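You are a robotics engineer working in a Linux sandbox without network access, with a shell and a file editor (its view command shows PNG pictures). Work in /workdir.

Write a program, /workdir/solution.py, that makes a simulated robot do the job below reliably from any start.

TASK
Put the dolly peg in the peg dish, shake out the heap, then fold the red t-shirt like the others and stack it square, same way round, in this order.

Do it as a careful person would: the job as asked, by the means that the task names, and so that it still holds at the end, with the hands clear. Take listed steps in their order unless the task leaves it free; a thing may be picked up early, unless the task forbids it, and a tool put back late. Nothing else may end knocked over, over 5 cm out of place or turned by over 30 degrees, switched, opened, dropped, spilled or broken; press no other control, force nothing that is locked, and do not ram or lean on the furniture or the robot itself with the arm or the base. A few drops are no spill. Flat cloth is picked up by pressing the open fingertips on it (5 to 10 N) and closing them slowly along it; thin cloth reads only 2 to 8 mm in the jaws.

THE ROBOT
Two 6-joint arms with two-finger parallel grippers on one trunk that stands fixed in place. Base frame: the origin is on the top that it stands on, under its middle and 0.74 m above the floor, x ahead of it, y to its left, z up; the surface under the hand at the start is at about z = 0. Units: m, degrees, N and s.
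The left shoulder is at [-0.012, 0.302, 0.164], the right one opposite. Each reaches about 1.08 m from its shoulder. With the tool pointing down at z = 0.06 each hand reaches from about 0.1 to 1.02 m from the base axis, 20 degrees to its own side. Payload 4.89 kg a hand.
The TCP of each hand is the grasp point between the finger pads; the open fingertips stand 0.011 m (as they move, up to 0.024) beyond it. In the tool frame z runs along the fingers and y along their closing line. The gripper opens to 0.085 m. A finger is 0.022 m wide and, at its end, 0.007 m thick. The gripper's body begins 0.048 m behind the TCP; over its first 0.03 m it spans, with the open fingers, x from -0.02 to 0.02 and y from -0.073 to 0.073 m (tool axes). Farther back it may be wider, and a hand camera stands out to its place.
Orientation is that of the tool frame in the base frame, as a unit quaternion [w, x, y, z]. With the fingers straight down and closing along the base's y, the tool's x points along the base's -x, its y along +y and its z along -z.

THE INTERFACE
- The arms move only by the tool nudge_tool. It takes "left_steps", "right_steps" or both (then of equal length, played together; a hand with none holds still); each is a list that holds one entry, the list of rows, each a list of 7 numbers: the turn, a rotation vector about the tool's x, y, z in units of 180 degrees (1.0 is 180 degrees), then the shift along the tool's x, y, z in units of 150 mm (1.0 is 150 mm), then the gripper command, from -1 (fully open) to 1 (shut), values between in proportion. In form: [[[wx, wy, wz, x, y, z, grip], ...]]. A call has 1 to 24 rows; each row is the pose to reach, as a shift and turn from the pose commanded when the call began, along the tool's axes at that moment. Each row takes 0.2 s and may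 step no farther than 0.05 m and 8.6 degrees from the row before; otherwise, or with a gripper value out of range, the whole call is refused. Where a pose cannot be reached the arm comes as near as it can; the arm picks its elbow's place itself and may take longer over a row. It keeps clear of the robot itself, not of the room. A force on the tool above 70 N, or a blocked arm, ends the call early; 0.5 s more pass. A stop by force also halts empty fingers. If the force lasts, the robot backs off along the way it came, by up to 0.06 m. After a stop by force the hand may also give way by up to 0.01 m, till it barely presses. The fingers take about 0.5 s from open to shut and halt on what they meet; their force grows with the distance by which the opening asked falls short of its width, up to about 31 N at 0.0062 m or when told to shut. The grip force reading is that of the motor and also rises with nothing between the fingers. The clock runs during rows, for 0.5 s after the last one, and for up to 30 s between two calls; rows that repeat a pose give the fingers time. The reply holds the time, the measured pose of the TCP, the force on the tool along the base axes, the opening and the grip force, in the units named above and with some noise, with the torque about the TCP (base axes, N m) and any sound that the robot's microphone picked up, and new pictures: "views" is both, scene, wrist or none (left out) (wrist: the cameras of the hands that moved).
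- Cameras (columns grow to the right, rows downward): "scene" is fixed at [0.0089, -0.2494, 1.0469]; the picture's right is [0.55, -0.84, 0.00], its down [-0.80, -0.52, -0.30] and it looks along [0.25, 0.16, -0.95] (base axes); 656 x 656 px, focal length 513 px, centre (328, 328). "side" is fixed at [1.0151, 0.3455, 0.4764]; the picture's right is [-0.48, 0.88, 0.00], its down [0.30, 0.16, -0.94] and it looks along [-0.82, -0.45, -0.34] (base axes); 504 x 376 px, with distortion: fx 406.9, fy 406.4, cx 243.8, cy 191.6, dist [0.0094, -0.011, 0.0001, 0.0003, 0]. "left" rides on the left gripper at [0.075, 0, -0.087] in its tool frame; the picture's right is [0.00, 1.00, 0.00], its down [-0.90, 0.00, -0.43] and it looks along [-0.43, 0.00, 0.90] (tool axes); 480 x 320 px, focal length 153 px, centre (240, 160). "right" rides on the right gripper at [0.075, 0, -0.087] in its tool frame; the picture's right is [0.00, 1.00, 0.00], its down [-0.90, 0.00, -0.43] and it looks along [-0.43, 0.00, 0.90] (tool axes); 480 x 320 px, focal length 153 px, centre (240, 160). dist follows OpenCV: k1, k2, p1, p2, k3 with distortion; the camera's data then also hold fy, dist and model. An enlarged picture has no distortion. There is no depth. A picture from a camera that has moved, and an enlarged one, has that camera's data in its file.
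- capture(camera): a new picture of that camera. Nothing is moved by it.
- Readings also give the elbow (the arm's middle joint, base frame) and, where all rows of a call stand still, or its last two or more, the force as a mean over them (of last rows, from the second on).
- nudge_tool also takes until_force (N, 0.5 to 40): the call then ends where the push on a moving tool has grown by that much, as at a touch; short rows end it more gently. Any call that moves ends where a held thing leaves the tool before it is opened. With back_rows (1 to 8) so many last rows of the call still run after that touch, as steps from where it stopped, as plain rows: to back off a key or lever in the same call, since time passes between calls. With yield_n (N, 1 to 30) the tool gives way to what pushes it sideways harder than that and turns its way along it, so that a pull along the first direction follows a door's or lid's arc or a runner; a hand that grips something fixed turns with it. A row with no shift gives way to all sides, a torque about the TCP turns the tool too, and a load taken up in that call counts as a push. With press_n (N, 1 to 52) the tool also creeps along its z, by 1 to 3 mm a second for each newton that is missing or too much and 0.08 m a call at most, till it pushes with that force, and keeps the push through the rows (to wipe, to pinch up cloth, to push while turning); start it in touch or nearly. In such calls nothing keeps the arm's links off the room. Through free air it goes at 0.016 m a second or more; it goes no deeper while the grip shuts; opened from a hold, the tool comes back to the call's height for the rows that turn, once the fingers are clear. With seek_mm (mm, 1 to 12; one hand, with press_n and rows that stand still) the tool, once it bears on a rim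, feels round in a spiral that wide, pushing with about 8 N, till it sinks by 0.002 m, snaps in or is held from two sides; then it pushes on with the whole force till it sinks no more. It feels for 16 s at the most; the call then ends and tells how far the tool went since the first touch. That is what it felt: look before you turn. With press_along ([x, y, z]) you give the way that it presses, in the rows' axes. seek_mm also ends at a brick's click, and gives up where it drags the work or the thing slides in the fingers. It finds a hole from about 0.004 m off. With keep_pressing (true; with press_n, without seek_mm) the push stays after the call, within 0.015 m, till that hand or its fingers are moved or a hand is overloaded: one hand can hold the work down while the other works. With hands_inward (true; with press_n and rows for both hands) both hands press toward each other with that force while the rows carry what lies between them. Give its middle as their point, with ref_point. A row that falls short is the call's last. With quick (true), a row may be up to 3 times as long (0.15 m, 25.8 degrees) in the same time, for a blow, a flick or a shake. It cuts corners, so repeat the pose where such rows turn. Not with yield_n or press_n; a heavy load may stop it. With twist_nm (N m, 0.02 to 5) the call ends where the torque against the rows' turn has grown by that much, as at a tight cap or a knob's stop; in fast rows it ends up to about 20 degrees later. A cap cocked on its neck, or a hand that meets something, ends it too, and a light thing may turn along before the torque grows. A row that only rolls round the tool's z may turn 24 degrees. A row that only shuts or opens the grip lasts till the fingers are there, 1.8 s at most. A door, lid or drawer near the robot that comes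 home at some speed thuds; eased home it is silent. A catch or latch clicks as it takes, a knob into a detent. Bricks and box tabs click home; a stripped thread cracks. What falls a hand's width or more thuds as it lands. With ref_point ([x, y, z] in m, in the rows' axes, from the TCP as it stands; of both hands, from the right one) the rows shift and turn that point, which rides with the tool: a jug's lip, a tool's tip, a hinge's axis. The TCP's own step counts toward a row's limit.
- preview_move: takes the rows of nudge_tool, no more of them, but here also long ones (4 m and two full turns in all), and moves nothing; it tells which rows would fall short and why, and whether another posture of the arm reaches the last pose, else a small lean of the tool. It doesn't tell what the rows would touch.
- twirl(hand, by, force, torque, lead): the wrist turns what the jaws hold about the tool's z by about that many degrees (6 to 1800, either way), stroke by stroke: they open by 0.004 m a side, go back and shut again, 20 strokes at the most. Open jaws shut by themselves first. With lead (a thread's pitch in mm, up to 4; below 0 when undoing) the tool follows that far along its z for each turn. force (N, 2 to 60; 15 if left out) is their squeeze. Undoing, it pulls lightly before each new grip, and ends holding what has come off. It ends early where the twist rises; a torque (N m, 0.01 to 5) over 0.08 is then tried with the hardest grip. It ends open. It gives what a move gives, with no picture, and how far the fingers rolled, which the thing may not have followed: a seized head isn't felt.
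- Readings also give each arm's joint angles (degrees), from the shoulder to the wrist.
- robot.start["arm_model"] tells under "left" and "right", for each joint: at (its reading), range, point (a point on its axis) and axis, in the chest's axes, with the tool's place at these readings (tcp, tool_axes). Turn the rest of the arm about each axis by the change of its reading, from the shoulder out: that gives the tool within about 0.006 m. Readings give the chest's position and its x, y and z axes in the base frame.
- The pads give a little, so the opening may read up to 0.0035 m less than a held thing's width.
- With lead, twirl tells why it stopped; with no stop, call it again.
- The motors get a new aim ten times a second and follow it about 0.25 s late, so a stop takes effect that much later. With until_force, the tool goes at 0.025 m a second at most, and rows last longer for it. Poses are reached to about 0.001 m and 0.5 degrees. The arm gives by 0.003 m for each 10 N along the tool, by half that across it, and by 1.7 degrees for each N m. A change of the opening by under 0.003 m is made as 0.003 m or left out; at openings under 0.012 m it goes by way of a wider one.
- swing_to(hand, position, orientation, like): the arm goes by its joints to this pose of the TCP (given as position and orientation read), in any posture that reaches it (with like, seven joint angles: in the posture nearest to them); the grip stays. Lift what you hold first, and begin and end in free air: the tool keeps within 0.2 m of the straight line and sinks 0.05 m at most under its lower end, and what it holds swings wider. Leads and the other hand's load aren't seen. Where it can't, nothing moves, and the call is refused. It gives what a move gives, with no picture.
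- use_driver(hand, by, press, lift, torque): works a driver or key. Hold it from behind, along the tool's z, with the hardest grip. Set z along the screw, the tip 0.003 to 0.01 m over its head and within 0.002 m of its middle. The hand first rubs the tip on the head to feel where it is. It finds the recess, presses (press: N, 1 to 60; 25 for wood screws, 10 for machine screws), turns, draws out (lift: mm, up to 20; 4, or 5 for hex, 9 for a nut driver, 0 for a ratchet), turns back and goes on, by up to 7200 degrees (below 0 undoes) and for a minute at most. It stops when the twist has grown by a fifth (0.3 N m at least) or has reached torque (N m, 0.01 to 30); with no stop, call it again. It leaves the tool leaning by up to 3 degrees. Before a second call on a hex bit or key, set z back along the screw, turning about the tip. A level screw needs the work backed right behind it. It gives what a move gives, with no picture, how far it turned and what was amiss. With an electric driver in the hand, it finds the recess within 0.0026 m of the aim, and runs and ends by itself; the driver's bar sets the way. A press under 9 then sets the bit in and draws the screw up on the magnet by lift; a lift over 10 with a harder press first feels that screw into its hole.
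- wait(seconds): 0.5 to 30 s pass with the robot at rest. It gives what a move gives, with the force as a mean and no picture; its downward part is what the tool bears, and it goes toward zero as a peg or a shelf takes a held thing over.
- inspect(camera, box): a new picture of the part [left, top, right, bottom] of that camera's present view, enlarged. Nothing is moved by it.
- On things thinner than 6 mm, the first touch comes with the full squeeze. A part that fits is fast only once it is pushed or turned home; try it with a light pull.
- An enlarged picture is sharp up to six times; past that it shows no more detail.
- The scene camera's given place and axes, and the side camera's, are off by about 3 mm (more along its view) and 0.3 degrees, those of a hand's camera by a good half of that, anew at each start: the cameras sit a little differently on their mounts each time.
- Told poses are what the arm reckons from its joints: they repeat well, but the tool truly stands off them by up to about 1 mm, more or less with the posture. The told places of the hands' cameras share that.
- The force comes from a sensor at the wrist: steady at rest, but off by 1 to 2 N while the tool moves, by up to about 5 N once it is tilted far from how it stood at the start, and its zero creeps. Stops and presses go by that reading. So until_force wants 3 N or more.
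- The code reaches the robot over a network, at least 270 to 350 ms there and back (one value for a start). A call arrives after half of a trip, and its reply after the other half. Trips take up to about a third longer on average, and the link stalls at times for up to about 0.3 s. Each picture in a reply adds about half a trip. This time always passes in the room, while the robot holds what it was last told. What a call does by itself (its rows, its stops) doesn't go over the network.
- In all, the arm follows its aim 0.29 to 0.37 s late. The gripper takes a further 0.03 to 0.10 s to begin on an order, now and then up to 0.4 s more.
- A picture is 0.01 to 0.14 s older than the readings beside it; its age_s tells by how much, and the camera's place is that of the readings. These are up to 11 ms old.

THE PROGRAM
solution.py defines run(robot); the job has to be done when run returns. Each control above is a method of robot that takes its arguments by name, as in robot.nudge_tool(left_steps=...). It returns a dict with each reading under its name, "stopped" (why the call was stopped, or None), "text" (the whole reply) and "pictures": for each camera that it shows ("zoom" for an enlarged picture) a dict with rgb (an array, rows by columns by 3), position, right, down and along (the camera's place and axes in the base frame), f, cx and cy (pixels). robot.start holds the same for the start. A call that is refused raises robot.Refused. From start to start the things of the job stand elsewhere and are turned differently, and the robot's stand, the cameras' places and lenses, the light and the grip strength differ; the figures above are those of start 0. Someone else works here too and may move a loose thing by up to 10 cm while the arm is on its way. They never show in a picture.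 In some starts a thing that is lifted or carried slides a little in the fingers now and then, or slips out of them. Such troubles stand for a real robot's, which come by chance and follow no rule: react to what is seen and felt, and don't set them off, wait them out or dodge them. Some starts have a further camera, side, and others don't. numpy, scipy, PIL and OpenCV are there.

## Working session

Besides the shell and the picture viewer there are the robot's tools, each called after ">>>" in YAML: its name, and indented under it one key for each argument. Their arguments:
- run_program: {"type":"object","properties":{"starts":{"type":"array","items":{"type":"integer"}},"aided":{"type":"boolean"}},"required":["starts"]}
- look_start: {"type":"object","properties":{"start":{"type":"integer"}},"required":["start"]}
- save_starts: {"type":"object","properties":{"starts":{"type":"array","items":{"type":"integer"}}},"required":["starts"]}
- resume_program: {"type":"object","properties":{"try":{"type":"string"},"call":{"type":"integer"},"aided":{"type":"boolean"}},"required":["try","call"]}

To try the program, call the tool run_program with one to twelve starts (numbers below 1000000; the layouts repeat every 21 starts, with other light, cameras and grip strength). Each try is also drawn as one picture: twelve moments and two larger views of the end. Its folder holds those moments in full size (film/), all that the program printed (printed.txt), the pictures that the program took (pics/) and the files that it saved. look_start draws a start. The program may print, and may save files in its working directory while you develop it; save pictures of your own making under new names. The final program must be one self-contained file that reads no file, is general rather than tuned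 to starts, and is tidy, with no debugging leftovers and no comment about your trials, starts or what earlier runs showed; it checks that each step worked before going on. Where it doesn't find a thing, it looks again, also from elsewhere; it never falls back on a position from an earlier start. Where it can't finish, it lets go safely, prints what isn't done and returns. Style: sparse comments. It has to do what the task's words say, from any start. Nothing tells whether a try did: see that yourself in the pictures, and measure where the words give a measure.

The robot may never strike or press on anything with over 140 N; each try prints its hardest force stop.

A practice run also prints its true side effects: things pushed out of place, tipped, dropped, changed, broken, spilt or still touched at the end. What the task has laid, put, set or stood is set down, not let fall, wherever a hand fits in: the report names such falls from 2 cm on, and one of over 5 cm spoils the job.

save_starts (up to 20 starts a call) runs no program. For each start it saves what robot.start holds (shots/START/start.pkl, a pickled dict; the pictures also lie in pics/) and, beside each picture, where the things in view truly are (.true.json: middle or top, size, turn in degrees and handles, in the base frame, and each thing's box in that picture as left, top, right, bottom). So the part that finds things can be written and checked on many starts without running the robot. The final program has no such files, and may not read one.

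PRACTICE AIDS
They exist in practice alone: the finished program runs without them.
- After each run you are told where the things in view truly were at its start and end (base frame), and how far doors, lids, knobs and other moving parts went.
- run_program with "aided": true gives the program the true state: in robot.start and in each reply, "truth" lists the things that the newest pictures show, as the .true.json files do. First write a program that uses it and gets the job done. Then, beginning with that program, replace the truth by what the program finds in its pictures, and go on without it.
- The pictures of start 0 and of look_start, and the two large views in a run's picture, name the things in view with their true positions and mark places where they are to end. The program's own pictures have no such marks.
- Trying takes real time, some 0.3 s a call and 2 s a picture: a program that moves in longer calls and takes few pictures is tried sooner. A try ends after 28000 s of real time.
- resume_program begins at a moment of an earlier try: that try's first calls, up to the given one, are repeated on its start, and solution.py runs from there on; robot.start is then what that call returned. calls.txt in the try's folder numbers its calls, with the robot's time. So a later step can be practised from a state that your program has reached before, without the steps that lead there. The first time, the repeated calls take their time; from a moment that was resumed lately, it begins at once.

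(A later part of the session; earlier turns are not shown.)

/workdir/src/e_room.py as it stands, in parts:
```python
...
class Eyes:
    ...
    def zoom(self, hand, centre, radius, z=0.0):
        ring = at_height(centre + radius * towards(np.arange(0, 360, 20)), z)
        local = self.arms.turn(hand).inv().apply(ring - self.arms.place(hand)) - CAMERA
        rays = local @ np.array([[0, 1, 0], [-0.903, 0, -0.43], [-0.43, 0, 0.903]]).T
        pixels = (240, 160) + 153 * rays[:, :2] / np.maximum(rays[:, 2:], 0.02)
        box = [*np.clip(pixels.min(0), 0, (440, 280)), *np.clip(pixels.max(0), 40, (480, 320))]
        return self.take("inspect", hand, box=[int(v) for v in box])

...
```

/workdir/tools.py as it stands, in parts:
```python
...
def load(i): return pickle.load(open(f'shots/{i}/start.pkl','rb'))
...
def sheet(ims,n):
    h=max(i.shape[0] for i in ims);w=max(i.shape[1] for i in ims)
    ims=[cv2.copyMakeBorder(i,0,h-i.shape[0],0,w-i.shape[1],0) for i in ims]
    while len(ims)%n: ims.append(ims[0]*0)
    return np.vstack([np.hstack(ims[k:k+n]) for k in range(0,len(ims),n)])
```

```bash
cd /workdir && cat lg.sh; for s in 0 1 2 3; do echo "=== $s"; head -2 runs/015_start$s/log.txt | cut -c1-200; grep -A40 -m1 'fold ' runs/015_start$s/log.txt | cut -c1-220; cat runs/015_start$s/printed.txt | tail -3; done; ls runs/015_start0
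```

```text
# lg.sh run start
grep -v "score\|peg plan\|costs\|pinched" runs/$1_start$2/log.txt | cut -c1-${3:-200}
=== 0
cwd /workdir/runs/015_start0 True
VAR {'shift': 0.0, 'extra': 0.012, 'rise': 0.3, 'tries': 1, 'steps': 11, 'folds': [('sleeve', 'hem')]}
fold 1 ('sleeve', 'hem') ['left', 'right']
   pinched {'left': ([0.191, -0.18, 0.002], [-51.0, 0.0, 0.0], 0.0041, 7.1), 'right': ([0.388, -0.396, 0.006], [-61.0, 5.0, -20.0], 0.0027, 6.4)}
see 258 [  0.463  -0.141 117.714   0.436   0.237] 0.094 [(0.65, 0.04)]
   edges [[0.083, 0.082, 0.081, 0.079, 0.076], [-0.145, -0.15, -0.152, -0.157, -0.15]]
   grip sleeve [0.285 0.157]
   grip hem [0.023 0.145]
   costs [  2.   7.  58.  63.  67. 162.  72. 167.]
fold -1 ('sleeve', 'hem') ['left', 'right']
   pinched {'left': ([0.522, -0.014, 0.003], [-59.0, 0.0, 0.0], 0.0041, 7.1), 'right': ([0.638, -0.251, 0.002], [-61.0, 0.0, 0.0], 0.0037, 7.0)}
see 283 [  0.441  -0.151 120.323   0.429   0.179] 0.069 [(0.49, 0.039)]
   edges [[0.073, 0.073, 0.076, 0.077, 0.081], [-0.098, -0.098, -0.091, -0.1, -0.085]]
   costs [133. 957.  27. 939.]
stack [0.347 0.022] 21 width 0.109 length 0.413 off -0.007
   pinched {'left': ([0.398, 0.041, 0.004], [-151.0, -8.0, -11.0], 0.0, 6.2), 'right': ([0.294, 0.002, 0.015], [29.0, 13.0, 1.0], 0.0, 0.4)}
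   DROPPED [0.0, 0.0]
Not done: the shirt does not lie square on the pile
=== 1
cwd /workdir/runs/015_start1 True
VAR {'shift': 0.0, 'extra': 0.012, 'rise': 0.3, 'tries': 1, 'steps': 11, 'folds': [('sleeve',), ('hem',)]}
fold 1 ('sleeve',) ['left']
   pinched {'left': ([0.447, 0.406, 0.003], [30.0, 0.0, 0.0], 0.0036, 7.8)}
see 256 [ 0.444  0.122 13.979  0.462  0.301] 0.112 [(0.75, 0.027)]
   edges [[0.131, 0.114, 0.102, 0.096, 0.093], [-0.147, -0.152, -0.159, -0.203, -0.204]]
   grip hem [0.009 0.133]
   costs [15. 29.  2. 19.]
fold 1 ('hem',) ['right']
   pinched {'right': ([0.21, 0.211, 0.002], [21.0, 0.0, 0.0], 0.0044, 6.8)}
see 278 [ 0.451  0.122 16.136  0.444  0.293] 0.106 [(0.72, 0.027)]
   edges [[0.1, 0.106, 0.103, 0.097, 0.092], [-0.138, -0.143, -0.152, -0.198, -0.199]]
   grip sleeve [0.329 0.198]
   costs [ 27.   3. 175.   2.]
fold -1 ('sleeve',) ['right']
   pinched {'right': ([0.619, 0.027, 0.003], [21.0, 0.0, 0.0], 0.0039, 6.0)}
see 295 [ 0.431  0.178 25.919  0.436  0.198] 0.077 [(0.53, 0.045)]
   edges [[0.098, 0.109, 0.108, 0.108, 0.106], [-0.1, -0.09, -0.082, -0.075, -0.068]]
   grip hem [0.021 0.1  ]
   costs [ 9.  3. 51.  2.]
fold -1 ('hem',) ['right']
   pinched {'right': ([0.297, 0.011, 0.002], [21.0, 0.0, 0.0], 0.0047, 7.0)}
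see 315 [ 0.434  0.176 26.498  0.431  0.2  ] 0.077 [(0.54, 0.045)]
   edges [[0.093, 0.107, 0.108, 0.108, 0.106], [-0.098, -0.097, -0.085, -0.075, -0.068]]
   costs [21. 10. 54. 25.]
stack [0.61  0.251] 119 width 0.115 length 0.412 off 0.006
   pinched {'left': ([0.582, 0.301, 0.005], [-69.0, -1.0, -13.0], 0.0036, 6.3), 'right': ([0.638, 0.2, 0.005], [111.0, -10.0, 9.0], 0.0052, 7.6)}
see 355 [ 0.571 -0.184 92.481  0.231  0.203] 0.04 [(0.31, 0.093)]
stacked [-0.022  0.008  0.009  0.044] collar 0.053 fill 0.85
Not done: the shirt does not lie square on the pile
=== 2
cwd /workdir/runs/015_start2 True
VAR {'shift': 0.0, 'extra': 0.012, 'rise': 0.3, 'tries': 1, 'steps': 11, 'folds': [('hem',), ('sleeve',)]}
fold 1 ('hem',) ['left']
   pinched {'left': ([0.317, 0.069, 0.003], [68.0, 0.0, 0.0], 0.0036, 6.5)}
see 279 [ 0.513  0.195 70.513  0.435  0.401] 0.121 [(0.82, 0.032)]
   edges [[0.091, 0.098, 0.167, 0.218, 0.166], [-0.154, -0.154, -0.156, -0.181, -0.168]]
   grip sleeve [0.288 0.218]
   costs [  1.  12.   3. 254.]
fold 1 ('sleeve',) ['left']
   pinched {'left': ([0.363, 0.338, 0.002], [60.0, 0.0, 0.0], 0.0043, 5.9)}
see 300 [ 0.563  0.17  62.903  0.447  0.271] 0.103 [(0.7, 0.032)]
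   edges [[0.093, 0.101, 0.096, 0.088, 0.082], [-0.154, -0.153, -0.156, -0.181, -0.168]]
   grip hem [0.024 0.153]
   costs [ 5.  0. 16.  3.]
fold -1 ('hem',) ['left']
   pinched {'left': ([0.595, -0.04, 0.002], [68.0, 0.0, 0.0], 0.0023, 8.7)}
see 315 [ 0.558  0.168 63.379  0.446  0.262] 0.091 [(0.62, 0.034)]
   edges [[0.088, 0.098, 0.095, 0.087, 0.08], [-0.101, -0.113, -0.144, -0.172, -0.166]]
   grip sleeve [0.284 0.172]
   costs [ 5.  0. 26.  5.]
fold -1 ('sleeve',) ['left']
   pinched {'left': ([0.71, 0.195, 0.005], [70.0, 0.0, 0.0], 0.0017, 6.4)}
see 330 [ 0.535  0.18  68.733  0.433  0.215] 0.081 [(0.55, 0.038)]
   edges [[0.087, 0.097, 0.096, 0.087, 0.079], [-0.103, -0.116, -0.116, -0.108, -0.103]]
   costs [154.  55. 175.  76.]
stack [0.605 0.359] 159 width 0.121 length 0.409 off 0.003
   pinched {'left': ([0.552, 0.38, 0.004], [-22.0, 9.0, -10.0], 0.0059, 8.0), 'right': ([0.662, 0.338, 0.005], [158.0, 3.0, 20.0], 0.0, 7.6)}
   DROPPED [0.0059, 0.0]
Not done: the shirt does not lie square on the pile
=== 3
cwd /workdir/runs/015_start3 True
VAR {'shift': 0.0, 'extra': 0.012, 'rise': 0.3, 'tries': 1, 'steps': 11, 'folds': [('sleeve', 'hem')]}
fold 1 ('sleeve', 'hem') ['left', 'right']
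   pinched {'left': ([0.544, 0.37, 0.002], [23.0, 0.0, 0.0], 0.0043, 6.8), 'right': ([0.279, 0.228, 0.002], [13.0, 0.0, 0.0], 0.0024, 7.1)}
see 257 [ 0.513  0.052 10.535  0.446  0.332] 0.107 [(0.72, 0.028)]
   edges [[0.096, 0.096, 0.09, 0.088, 0.086], [-0.141, -0.145, -0.153, -0.238, -0.206]]
   grip sleeve [0.314 0.239]
   grip hem [0.019 0.139]
   costs [138. 120.  40.   0.  72.  67.  10.   0.]
fold -1 ('sleeve', 'hem') ['left', 'right']
   pinched {'left': ([0.657, -0.078, 0.002], [-1.0, 0.0, 0.0], 0.0019, 7.2), 'right': ([0.345, -0.045, 0.002], [13.0, 0.0, 0.0], 0.0029, 7.6)}
see 275 [ 0.5    0.126 14.95   0.437  0.184] 0.074 [(0.51, 0.027)]
   edges [[0.087, 0.089, 0.088, 0.09, 0.09], [-0.094, -0.093, -0.09, -0.084, -0.079]]
   costs [ 7. 11. 46. 20.]
stack [0.686 0.174] 105 width 0.127 length 0.413 off 0.005
   pinched {'left': ([0.671, 0.235, 0.004], [-77.0, -3.0, -13.0], 0.0072, 8.0), 'right': ([0.703, 0.113, 0.005], [-77.0, -8.0, 10.0], 0.0029, 7.2)}
see 314 [ 0.6   -0.247  3.075  0.217  0.176] 0.034 [(0.25, 0.1)]
stacked [ 0.007 -0.017 -0.     0.017] collar 0.072 fill 0.85
calls.txt
film
film.png
log.txt
pics
printed.txt
solution.py
state.pkl
```

```bash
cd /workdir && for s in 0 1 2 3 5 6 8 10 12 14 17 20; do echo "$s: $(grep VAR runs/015_start$s/log.txt | sed 's/.*folds//') $(grep -E '^stack' runs/015_start$s/log.txt | tr '\n' ' ')"; done; cat zs.py t13.py
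```

```text
0: ': [('sleeve', 'hem')]} stack [0.347 0.022] 21 width 0.109 length 0.413 off -0.007 
1: ': [('sleeve',), ('hem',)]} stack [0.61  0.251] 119 width 0.115 length 0.412 off 0.006 stacked [-0.022  0.008  0.009  0.044] collar 0.053 fill 0.85 
2: ': [('hem',), ('sleeve',)]} stack [0.605 0.359] 159 width 0.121 length 0.409 off 0.003 
3: ': [('sleeve', 'hem')]} stack [0.686 0.174] 105 width 0.127 length 0.413 off 0.005 stacked [ 0.007 -0.017 -0.     0.017] collar 0.072 fill 0.85 
5: ': [('sleeve', 'hem')]} 
6: ': [('sleeve', 'hem')]} 
8: ': [('sleeve',), ('hem',)]} stack [0.538 0.21 ] 105 width 0.143 length 0.411 off 0.000 stacked [-0.015 -0.003  0.003  0.013] collar 0.056 fill 0.89 
10: ': [('sleeve', 'hem')]} stack [0.617 0.315] 139 width 0.133 length 0.411 off -0.006 stacked [-0.018  0.004  0.012  0.003] collar 0.067 fill 0.85 
12: ': [('sleeve',), ('hem',)]} stack [0.657 0.012] 42 width 0.135 length 0.402 off -0.000 stacked [-0.006  0.037  0.002  0.008] collar 0.056 fill 0.86 
14: ': [('sleeve',), ('hem',)]} stack [0.62  0.301] 136 width 0.131 length 0.400 off 0.001 stacked [-0.005  0.009  0.006  0.003] collar 0.049 fill 0.86 
17: ': [('hem',), ('sleeve',)]} stack [0.689 0.043] 55 width 0.147 length 0.400 off -0.004 stacked [-0.003  0.029 -0.015  0.024] collar 0.062 fill 0.85 
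20: ': [('sleeve', 'hem')]} stack [0.703 0.32 ] 58 width 0.266 length 0.381 off -0.009 stacked [ 0.007  0.056 -0.011  0.049] collar 0.057 fill 0.76 
import sys,glob,cv2,os
from tools import *
# zs.py run_start first_call ncol size [last]
run=sys.argv[1]; a=int(sys.argv[2]); n=int(sys.argv[3]); h=int(sys.argv[4]); b=int(sys.argv[5]) if len(sys.argv)>5 else 9999
T={int(l.split()[0]):l.split()[1] for l in open(f'runs/{run}/calls.txt')}
ims=[]
for f in sorted(glob.glob(f'runs/{run}/pics/*zoom.png')):
    k=int(os.path.basename(f)[:3])
    if not a<=k<=b: continue
    im=cv2.imread(f); s=h/max(im.shape[:2]); im=cv2.resize(im,None,fx=s,fy=s,interpolation=cv2.INTER_AREA)
    cv2.putText(im,f'{k} t{T.get(k)}',(3,14),0,.5,(0,255,255),1); ims.append(im)
cv2.imwrite('v/a.jpg',sheet(ims,n),[1,88]); print(len(ims))
import glob,cv2,sys,os
from tools import *
ims=[]
for s in sys.argv[2].split(','):
    r=f'runs/{sys.argv[1]}_start{s}'
    fs=sorted(glob.glob(r+'/pics/*zoom.png'))[-int(sys.argv[3]):]
    for f in fs:
        im=cv2.imread(f); k=300/max(im.shape[:2]); im=cv2.resize(im,None,fx=k,fy=k,interpolation=cv2.INTER_AREA)
        cv2.putText(im,s+':'+os.path.basename(f)[:3],(3,14),0,.5,(0,255,255),1); ims.append(im)
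cv2.imwrite('v/a.jpg',sheet(ims,int(sys.argv[3])),[1,88])
```

```bash
cd /workdir && python3 t13.py 015 1,3,8,10,12 4 && cp v/a.jpg v/a1.jpg && python3 t13.py 015 14,17,20,0,2 4 && cp v/a.jpg v/a2.jpg
```

```text
(no output)
```

View /workdir/v/a1.jpg

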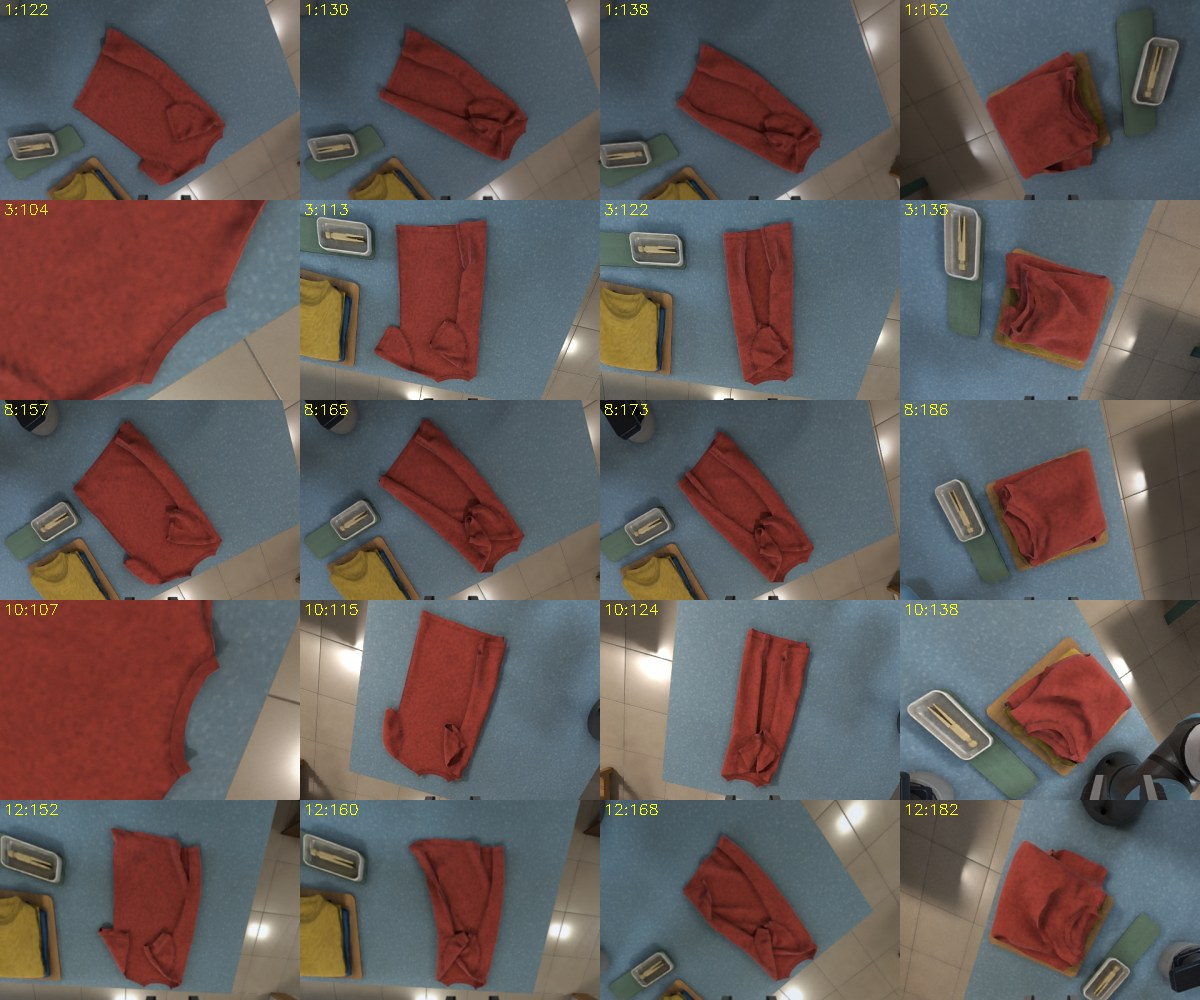

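View /workdir/v/a2.jpg

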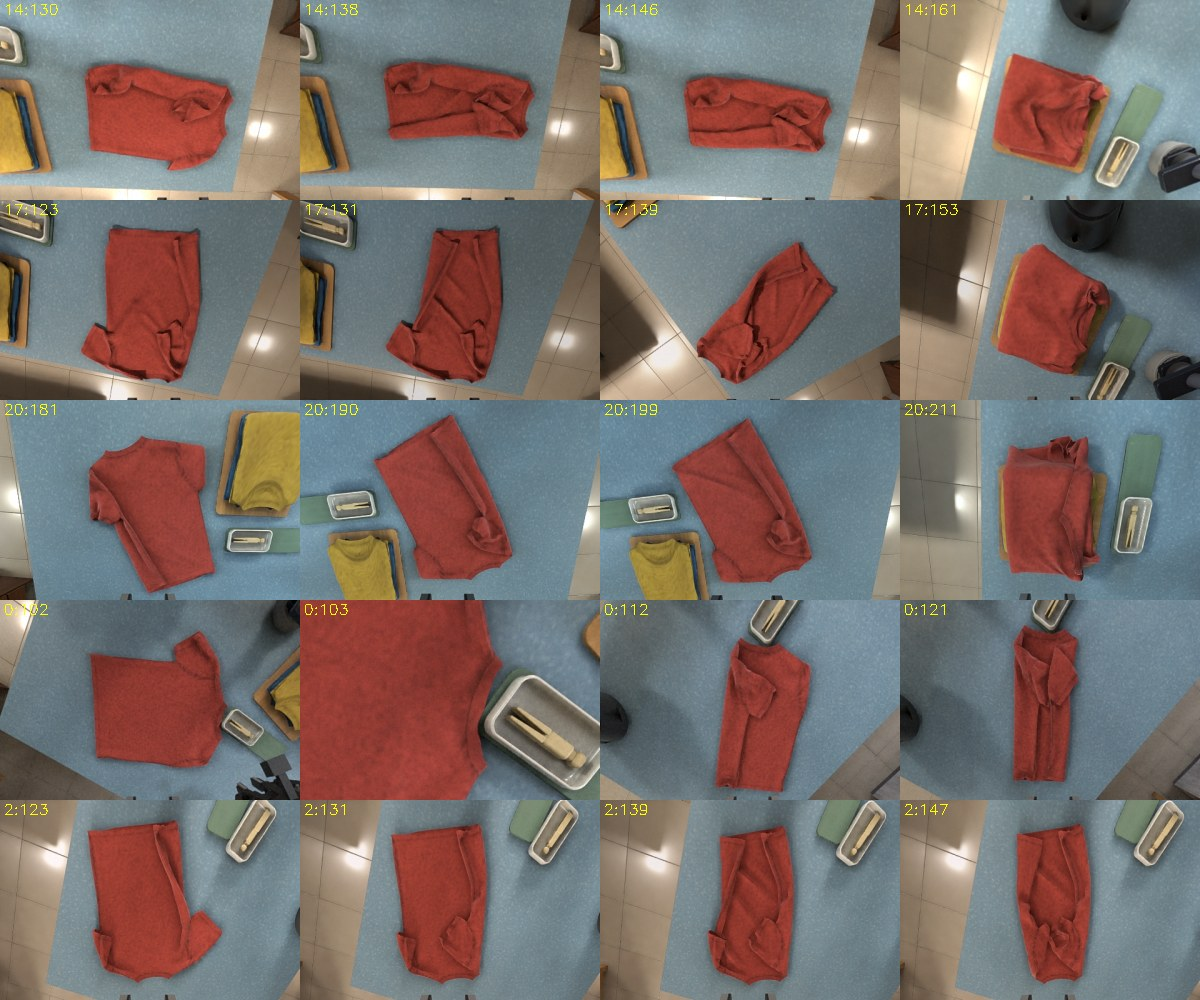

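```bash
cd /workdir && ls runs/015_start3/film; tail -22 runs/015_start3/calls.txt | cut -c1-200; python3 -c "
import cv2,glob
from tools import *
ims=[]
for s in (3,8,10,14):
    f=sorted(glob.glob(f'runs/015_start{s}/pics/*zoom.png'))[-1]
    im=cv2.imread(f); print(im.shape); k=640/max(im.shape[:2]); ims.append(cv2.resize(im,None,fx=k,fy=k))
cv2.imwrite('v/a.jpg',sheet(ims,2),[1,90])"
```

```text
00_0s.png
01_10s.png
02_30s.png
03_55s.png
04_79s.png
05_101s.png
06_134s.png
07_165s.png
08_195s.png
09_233s.png
10_275s.png
11_314s.png
86 252.1 s nudge_tool
87 254.7 s nudge_tool
88 257.0 s nudge_tool
89 257.4 s inspect
90 260.1 s nudge_tool
91 261.5 s nudge_tool
92 265.2 s nudge_tool
93 269.2 s nudge_tool
94 271.8 s nudge_tool
95 275.3 s nudge_tool
96 275.6 s inspect
97 280.3 s nudge_tool
98 281.8 s nudge_tool
99 284.6 s nudge_tool
100 292.5 s nudge_tool
101 298.5 s nudge_tool
102 300.7 s nudge_tool
103 306.4 s nudge_tool
104 307.6 s nudge_tool
105 310.1 s nudge_tool
106 313.5 s nudge_tool
107 313.9 s inspect
(320, 480, 3)
(320, 480, 3)
(320, 480, 3)
(320, 480, 3)
```

View /workdir/v/a.jpg

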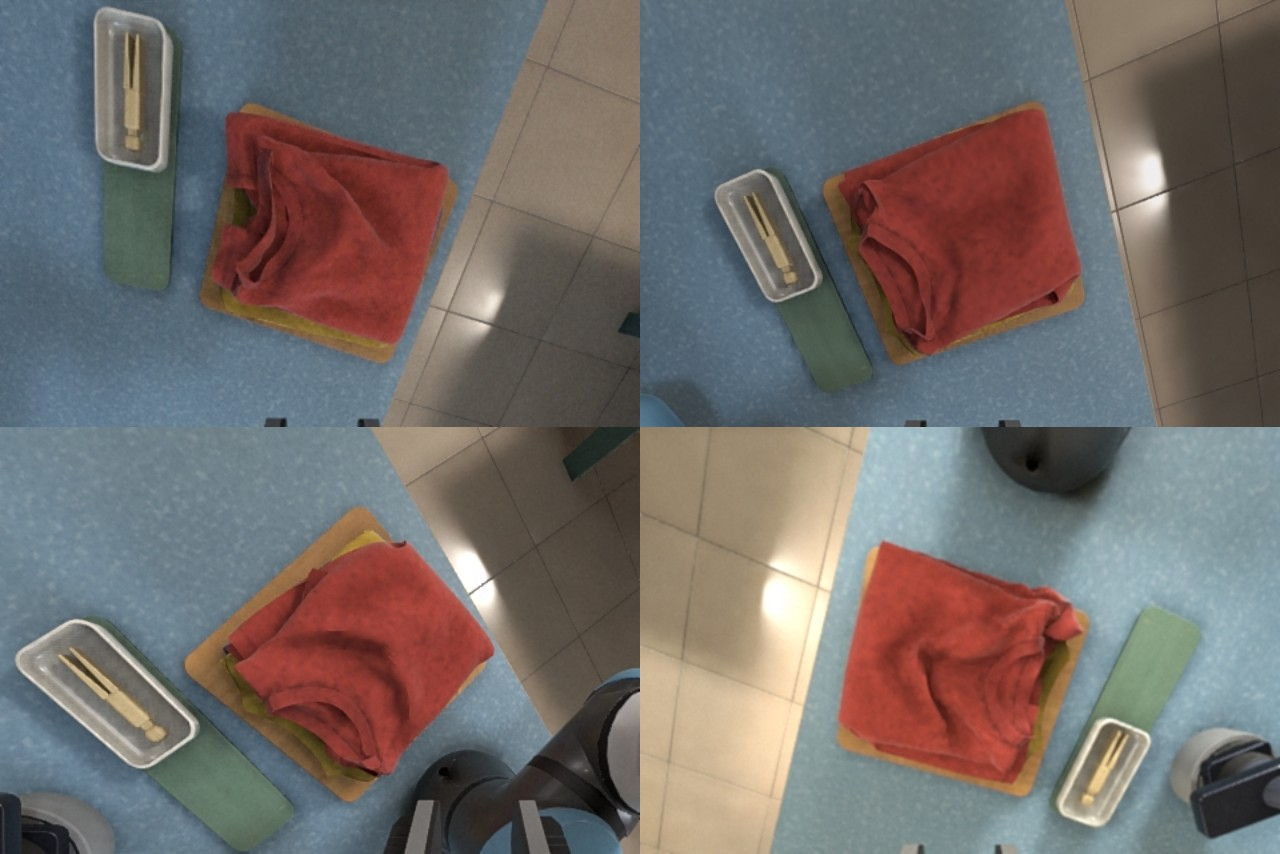

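View /workdir/runs/015_start3/film.png

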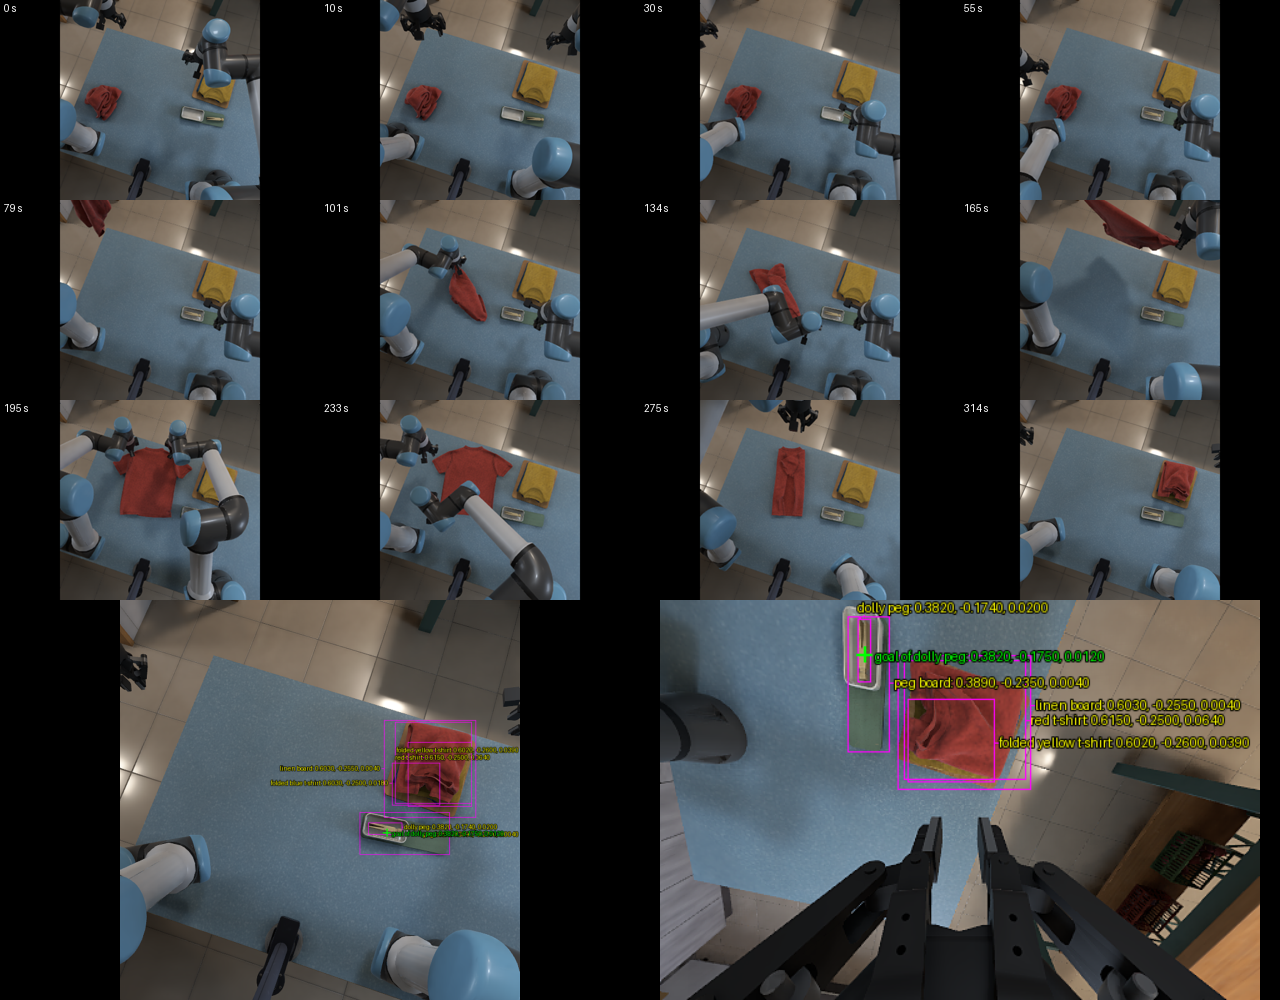

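```bash
cd /workdir && for s in 0 1 2 3 5 6 8 10 12 14 17 20; do echo "$s side=$(ls runs/015_start$s/pics | grep -c side) $(grep -c . runs/015_start$s/calls.txt)"; done; grep -n "inspect" runs/015_start0/calls.txt | tail -5; grep "^see" runs/015_start0/log.txt | tail -4;  grep -n "inspect" runs/015_start10/calls.txt | tail -6; grep "^see" runs/015_start10/log.txt | tail -4; grep "^see" runs/015_start3/log.txt | tail -4; grep -n "inspect" runs/015_start3/calls.txt | tail -6; cat tools.py | head -60; cat src/x_util.py | head -70; cat build.sh
```

```text
0 side=2 101
1 side=2 121
2 side=2 125
3 side=2 107
5 side=2 185
6 side=2 154
8 side=2 152
10 side=2 107
12 side=2 147
14 side=2 129
17 side=2 124
20 side=2 174
71:71 199.8 s inspect
79:79 234.2 s inspect
80:80 235.0 s inspect
87:87 258.8 s inspect
94:94 283.7 s inspect
see 199 [ 0.446 -0.171 37.768  0.426  0.381] 0.129 [(0.88, 0.03)]
see 234 [  0.399  -0.166 120.152   0.425   0.395] 0.131 [(0.9, 0.024)]
see 258 [  0.463  -0.141 117.714   0.436   0.237] 0.094 [(0.65, 0.04)]
see 283 [  0.441  -0.151 120.323   0.429   0.179] 0.069 [(0.49, 0.039)]
72:72 201.0 s inspect
80:80 231.5 s inspect
81:81 232.2 s inspect
88:88 253.5 s inspect
95:95 276.9 s inspect
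107:107 317.5 s inspect
see 231 [ 0.491  0.184 45.93   0.439  0.385] 0.136 [(0.91, 0.029)]
see 253 [ 0.513  0.148 43.527  0.446  0.292] 0.107 [(0.72, 0.037)]
see 276 [ 0.479  0.181 46.205  0.436  0.184] 0.073 [(0.5, 0.04)]
see 317 [  0.225  -0.268 146.461   0.211   0.189] 0.034 [(0.24, 0.1)]
see 227 [  0.508   0.118 104.366   0.494   0.435] 0.143 [(0.97, 0.023)]
see 257 [ 0.513  0.052 10.535  0.446  0.332] 0.107 [(0.72, 0.028)]
see 275 [ 0.5    0.126 14.95   0.437  0.184] 0.074 [(0.51, 0.027)]
see 314 [ 0.6   -0.247  3.075  0.217  0.176] 0.034 [(0.25, 0.1)]
73:73 201.7 s inspect
81:81 227.3 s inspect
82:82 227.9 s inspect
89:89 257.4 s inspect
96:96 275.6 s inspect
107:107 313.9 s inspect
import pickle,json,numpy as np,cv2
def load(i): return pickle.load(open(f'shots/{i}/start.pkl','rb'))
def truth(i):
    T={}
    for c in ['scene','left','right','side']:
        try: t=json.load(open(f'shots/{i}/pics/000_{c}.true.json'))
        except: continue
        for x in t['things']: T.setdefault(x['name']+('T' if 'top' in x else ''),x)
    return T
def proj(c,P):
    d=np.asarray(P,float)-np.asarray(c['position'])
    z=d@np.asarray(c['along'])
    return np.stack([c['cx']+c['f']*(d@np.asarray(c['right']))/z,c['cy']+c.get('fy',c['f'])*(d@np.asarray(c['down']))/z],-1)
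def ortho(c,x0=-0.3,x1=1.0,y0=-0.8,y1=0.9,res=0.003,z=0,grid=True):
    xs=np.arange(x1,x0,-res);ys=np.arange(y1,y0,-res)
    X,Y=np.meshgrid(xs,ys,indexing='ij')
    uv=proj(c,np.stack([X,Y,X*0+z],-1)).astype(np.float32)
    im=cv2.remap(np.ascontiguousarray(c['rgb'][...,::-1]),uv[...,0]-.5,uv[...,1]-.5,cv2.INTER_LINEAR)
    if grid:
        for x in np.arange(np.ceil(x0*10)/10,x1,.1):
            for y in np.arange(np.ceil(y0*10)/10,y1,.1):
                cv2.circle(im,(int((y1-y)/res),int((x1-x)/res)),1 if abs(x)>.01 and abs(y)>.01 else 2,(255,255,255),-1)
    return im
def loadpic(path):
    c=json.load(open(path.replace('.png','.json')))
    c['rgb']=cv2.imread(path)[...,::-1].copy()
    for k in ('position','right','down','along'): c[k]=np.array(c[k])
    return c
def sheet(ims,n):
    h=max(i.shape[0] for i in ims);w=max(i.shape[1] for i in ims)
    ims=[cv2.copyMakeBorder(i,0,h-i.shape[0],0,w-i.shape[1],0) for i in ims]
    while len(ims)%n: ims.append(ims[0]*0)
    return np.vstack([np.hstack(ims[k:k+n]) for k in range(0,len(ims),n)])
import time
def project(c, P):
    d = np.asarray(P, float) - c['position']
    z = d @ c['along']
    return np.stack([c['cx'] + c['f'] * (d @ c['right']) / z, c['cy'] + c['f'] * (d @ c['down']) / z], -1)

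def on_plane(c, uv, z=0.0):
    uv = np.asarray(uv, float)
    d = np.asarray(c['along']) + (uv[..., :1] + .5 - c['cx']) / c['f'] * np.asarray(c['right']) + (uv[..., 1:] + .5 - c['cy']) / c['f'] * np.asarray(c['down'])
    return c['position'] + d * (z - c['position'][2]) / d[..., 2:]

def red(rgb):
    x = cv2.GaussianBlur(rgb, (0, 0), 0.8).astype(np.float32) + 4
    r, g, b = x[..., 0], x[..., 1], x[..., 2]
    m = (r > 1.55 * g) & (r > 1.45 * b) & ((g - b) < 0.2 * (r - b))
    n, lab, st, _ = cv2.connectedComponentsWithStats(m.astype(np.uint8))
    return lab == 1 + np.argmax(st[1:, 4]) if n > 1 else m

class Exp:
    def __init__(s, robot):
        s.robot = robot; s.a = Arms(robot); s.t0 = time.time()
        s.k = VAR.get(tuple(robot.start['left_position']), 0)
        print('variant', s.k)
    def log(s, t):
        a = s.a
        sh = [x for x in a.now.get('truth', []) if x['name'] == 'red t-shirt']
        print(t, 'real %.0f' % (time.time() - s.t0), 'sim', a.now['time_s'], *[(a.place(h).round(3).tolist(), a.force(h).tolist(), a.opening(h)) for h in HANDS])
        if sh: print('     ', sh[0]['own_corners'], sh[0]['neck'], sh[0]['lies_open'], sh[0]['top_z'])
    def T(s):
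        return {t['name']: t for t in s.a.now['truth'] if 'centre' in t}
    def pts(s, pic):
        v, u = np.nonzero(red(pic['rgb']))
        return on_plane(pic, np.c_[u, v], 0.005)[:, :2]
    def look(s, tag=''):
        a = s.a
        a.go({'left': [pose([0.55, 0.62], 0.3, 20, a.aim['left'][6])], 'right': [pose([0.5, -0.3], 0.3, 20, a.aim['right'][6])]})
        pic = s.robot.start['pictures']['scene']
        uv = project(pic, [[x, y, 0] for x in (0.12, 0.75) for y in (-0.12, 0.58)])
        lo, hi = np.clip(uv.min(0), 0, 655), np.clip(uv.max(0), 0, 655)
        z = a.call('inspect', camera='scene', box=[int(v) for v in (*lo, *hi)])['pictures']['zoom']
        for h in HANDS: a.true_up(h)
        s.log('look ' + tag)
        return s.pts(z)
    def yaw(s, h, xy, d, near=None):
        near = s.a.arm[h].easy_yaw(xy) if near is None else near
        return near + wrap(heading(d) - 90 - near, 180)
    def pinch(s, spec, opening=0.035, clear=0.012, press=7):
        a = s.a
        a.go({h: [pose(p, 0.11, y, opening), pose(p, tip_reach(opening) + clear, y, opening)] for h, (p, y) in spec.items()})
        n = int(clear / 0.003) + 1
        a.play({h: [a.aim[h]] * n + [changed(a.aim[h], opening=0)] for h in spec}, press_n=press)
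        s.log('pinched')
    def tip(s, P, d, inset=0.016):
        t = P[np.argmax(P @ d)]
        o = unit(t - P[norm(P - t) < 0.04].mean(0))
        return t - o * inset, o
    def stretch(s, mid, line, z, start, most=0.6):
        a = s.a
        a.go({h: [changed(a.aim[h], z=0.12), changed(a.aim[h], mid + SIDE[h] * line * start / 2, z)] for h in HANDS}, rest=1)
        a.go({h: [changed(a.aim[h], mid + SIDE[h] * line * most / 2)] for h in HANDS}, until_force=4)
        w = norm(a.place('left') - a.place('right'))
        s.log('stretched %.3f' % w)
        return w
cd /workdir/src; cat a_head.py x_dbg.py x_dev.py b_arms.py c_view.py d_shirt.py e_room.py f_cloth.py g_job.py "$@" > ../solution.py
```

```bash
cd /workdir && sh lg.sh 015 5 170; echo; sh lg.sh 015 6 170
```

```text
cwd /workdir/runs/015_start5 True
VAR {'shift': 0.0, 'extra': 0.012, 'rise': 0.3, 'tries': 1, 'steps': 11, 'folds': [('sleeve', 'hem')]}
   pile [0.394 0.043] 134 [0.218 0.179 0.916 0.056 0.018]
   peg grasp [ 0.135  0.117  0.001 93.     0.     0.     0.034] 0.0
   peg grasp [  0.046   0.134   0.004 -78.     -3.119  14.672   0.034] 0.016
   peg down [  0.273   0.27    0.016 -67.     -5.861  13.808   0.   ] 0.016
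   peg grasp [  0.282   0.252   0.027 -74.      0.      0.      0.034] 0.0156
   peg down [  0.273   0.276   0.034 -67.      0.      0.      0.   ] 0.0156
   peg down [  0.277   0.268   0.028 -68.      0.      0.      0.   ] 0.0156
   peg down [  0.268   0.29    0.034 -68.      0.      0.      0.   ] 0.0156
   peg down [  0.281   0.26    0.026 -68.      0.      0.      0.   ] 0.0156
handedness [  4. 317.  17. 320.  15. 348.  23. 353.]
see 166 [  0.612   0.606 112.443   0.211   0.19 ] 0.029 [(0.19, 0.103)]
   fit 1.43 flat 3.80 fault 0.199 [  0.68   0.51 193.68  90.06  -0.  ]
trail left [0.558 0.68 ] [0.65 0.69] [0.58 0.16]
see 196 [ 0.579  0.31  64.051  0.402  0.186] 0.047 [(0.33, 0.052)]
   fit 0.56 flat 1.99 fault 0.125 [ 0.53  0.37 65.47 90.01 -0.  ]
trail left [0.663 0.47 ] [0.65 0.69] [0.58 0.16]
see 230 [ 0.553  0.282 86.969  0.417  0.204] 0.05 [(0.35, 0.047)]
   fit 0.41 flat 1.78 fault 0.087 [  0.66   0.3   94.02 269.7   -0.  ]
trail left [0.572 0.476] [0.65 0.69] [0.58 0.16]
see 259 [ 0.594  0.311 78.487  0.501  0.168] 0.058 [(0.41, 0.052)]
   fit 0.32 flat 1.42 fault 0.096 [ 0.52  0.34 82.05 90.39 -0.  ]
ends [586, 613, 27, 59]
lay [0.57 0.32] 85 0.472 -> [0.73 0.31] 330.0 1 60
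   stretched 0.515
see 298 [ 0.648  0.367 63.309  0.512  0.262] 0.076 [(0.54, 0.028)]
   fit 0.10 flat 0.86 fault 0.137 [  0.74   0.3  204.99 128.38   0.01]
shoulder [127, 159, 52, 101]
lay [0.59 0.22] 110 0.251 -> [0.81 0.31] 330.0 1 60
see 327 [  0.714   0.421 135.777   0.423   0.315] 0.088 [(0.61, 0.038)]
   fit 0.16 flat 0.61 fault 0.073 [  0.66   0.36 330.95 256.24   0.05]
shoulder [66, 116, 693, 920]
lay [0.83 0.3 ] 65 0.2 -> [0.81 0.31] 330.0 1 60
   DROPPED [0.0023, 0.0]
see 348 [  0.719   0.414 135.452   0.418   0.319] 0.089 [(0.62, 0.037)]
   fit 0.15 flat 0.59 fault 0.128 [  0.67   0.36 332.98 251.09   0.06]
shoulder [58, 107, 739, 963]
lay [0.82 0.29] 63 0.244 -> [0.81 0.31] 330.0 1 60
   DROPPED [0.0034, 0.0]
see 369 [  0.722   0.409 140.338   0.402   0.31 ] 0.088 [(0.62, 0.036)]
   fit 0.16 flat 0.61 fault 0.101 [  0.69   0.33 335.53 254.79   0.06]
shoulder [67, 116, 702, 921]
lay [0.84 0.29] 61 0.2 -> [0.81 0.31] 330.0 1 60
   DROPPED [0.0034, 0.0]
see 391 [  0.726   0.404 143.832   0.394   0.31 ] 0.085 [(0.61, 0.036)]
   fit 0.20 flat 0.67 fault 0.078 [  0.69   0.32 334.23 255.63   0.06]
trail left [0.603 0.546] [0.65 0.69] [0.58 0.16]
see 426 [ 0.59   0.334 66.12   0.476  0.184] 0.054 [(0.39, 0.056)]
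   fit 0.41 flat 1.60 fault 0.157 [ 0.54  0.38 79.36 90.17 -0.  ]
ends [693, 721, 25, 56]
lay [0.59 0.34] 82 0.462 -> [0.73 0.31] 330.0 1 60
   stretched 0.515
see 462 [ 0.634  0.369 58.365  0.529  0.303] 0.095 [(0.67, 0.025)]
   fit 0.07 flat 0.55 fault 0.051 [  0.7    0.33 112.98 218.09   0.06]
shoulder [606, 692, 68, 117]
lay [0.63 0.48] 23 0.252 -> [0.81 0.31] 330.0 1 60

cwd /workdir/runs/015_start6 True
VAR {'shift': 0.0, 'extra': 0.012, 'rise': 0.3, 'tries': 1, 'steps': 11, 'folds': [('sleeve', 'hem')]}
   pile [ 0.604 -0.162] 5 [0.217 0.18  0.902 0.014 0.06 ]
   peg grasp [  0.433  -0.354   0.009 -85.      0.      0.      0.034] 0.0161
   peg down [  0.405  -0.178   0.012 -88.      0.      0.      0.   ] 0.0161
handedness [ 17.  18.  10.   5. 127.  98. 113.  99.]
see 54 [  0.394   0.29  164.778   0.213   0.189] 0.028 [(0.19, 0.103)]
   fit 1.60 flat 3.87 fault 0.223 [  0.42   0.36 164.6  269.9   -0.  ]
trail left [0.378 0.373] [0.63 0.38] [ 0.3  -0.05]
see 85 [ 0.433  0.07  65.945  0.445  0.194] 0.05 [(0.37, 0.044)]
   fit 0.44 flat 1.77 fault 0.103 [  0.52   0.06  61.99 269.82  -0.  ]
ends [91, 101, 11, 5]
lay [0.41 0.08] 52 0.427 -> [0.36 0.21] 165.0 -1 75
   stretched 0.481
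see 122 [ 0.398  0.212 74.36   0.501  0.153] 0.047 [(0.34, 0.053)]
   fit 0.57 flat 1.98 fault 0.105 [ 0.31  0.27 71.08 90.13 -0.  ]
trail left [ 0.288 -0.001] [0.63 0.38] [ 0.3  -0.05]
see 167 [ 0.42   0.153 47.273  0.487  0.188] 0.057 [(0.4, 0.043)]
   fit 0.35 flat 1.46 fault 0.093 [ 0.38  0.24 57.12 90.12 -0.  ]
ends [128, 135, 11, 5]
lay [0.43 0.15] 58 0.462 -> [0.36 0.21] 165.0 -1 75
   stretched 0.496
see 206 [ 0.427  0.18  75.486  0.511  0.211] 0.052 [(0.37, 0.036)]
   fit 0.54 flat 1.66 fault 0.119 [  0.3    0.22 315.57 216.91   0.  ]
trail left [ 0.292 -0.033] [0.63 0.38] [ 0.3  -0.05]
see 236 [ 0.443  0.15  68.725  0.49   0.156] 0.048 [(0.34, 0.047)]
   fit 0.51 flat 1.93 fault 0.141 [  0.53   0.16  71.65 269.98  -0.  ]
ends [132, 140, 11, 5]
lay [0.43 0.15] 58 0.465 -> [0.36 0.21] 165.0 -1 75
   stretched 0.503
see 269 [ 0.438  0.21  73.436  0.498  0.228] 0.057 [(0.4, 0.038)]
   fit 0.42 flat 1.46 fault 0.144 [  0.33   0.25 297.67 225.82   0.  ]
trail left [0.315 0.006] [0.63 0.38] [ 0.3  -0.05]
see 298 [ 0.446  0.15  65.471  0.504  0.175] 0.056 [(0.4, 0.036)]
   fit 0.43 flat 1.51 fault 0.117 [  0.53   0.13 151.84 173.42   0.02]
ends [140, 144, 11, 5]
lay [0.42 0.16] 60 0.474 -> [0.36 0.21] 165.0 -1 75
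   stretched 0.509
see 332 [ 0.429  0.166 76.02   0.504  0.219] 0.054 [(0.38, 0.035)]
   fit 0.49 flat 1.58 fault 0.187 [  0.3    0.21 204.88 330.76  -0.  ]
trail left [ 0.288 -0.042] [0.63 0.38] [ 0.3  -0.05]
see 371 [ 0.443  0.152 61.016  0.506  0.167] 0.054 [(0.39, 0.036)]
   fit 0.41 flat 1.58 fault 0.097 [ 0.39  0.23 52.53 90.8  -0.  ]
ends [141, 145, 11, 5]
lay [0.42 0.16] 61 0.475 -> [0.36 0.21] 165.0 -1 75
   stretched 0.508
see 417 [ 0.443  0.201 74.038  0.509  0.215] 0.053 [(0.38, 0.036)]
   fit 0.53 flat 1.63 fault 0.148 [  0.32   0.24 315.62 215.87   0.  ]
trail left [ 0.315 -0.008] [0.63 0.38] [ 0.3  -0.05]
```

```bash
cd /workdir && ls runs/015_start3/pics | grep side; cat runs/015_start3/pics/000_side.json 2>/dev/null | head -30; for s in 0 3 10; do python3 -c "
import json;d=json.load(open('runs/015_start$s/pics/000_side.json'));print($s,d['position'],d['along'])"; done; python3 zs.py 015_start6 25 5 260 && cp v/a.jpg v/a1.jpg; python3 zs.py 015_start5 10 6 220
```

```text
000_side.json
000_side.png
{"position": [1.2238, -0.2348, 0.4357], "right": [0.3321, 0.9432, 0.0], "down": [0.2657, -0.0935, -0.9595], "along": [-0.9051, 0.3186, -0.2816], "f": 423.1, "cx": 243.8, "cy": 191.6, "fy": 422.5, "dist": [0.0094, -0.011, 0.0001, 0.0003, 0], "model": "radial", "age_s": 0.065}0 [1.0151, 0.3455, 0.4764] [-0.8248, -0.4504, -0.3419]
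3 [1.2238, -0.2348, 0.4357] [-0.9051, 0.3186, -0.2816]
10 [1.3511, 0.4314, 0.7028] [-0.8687, -0.2288, -0.4394]
14
29
```

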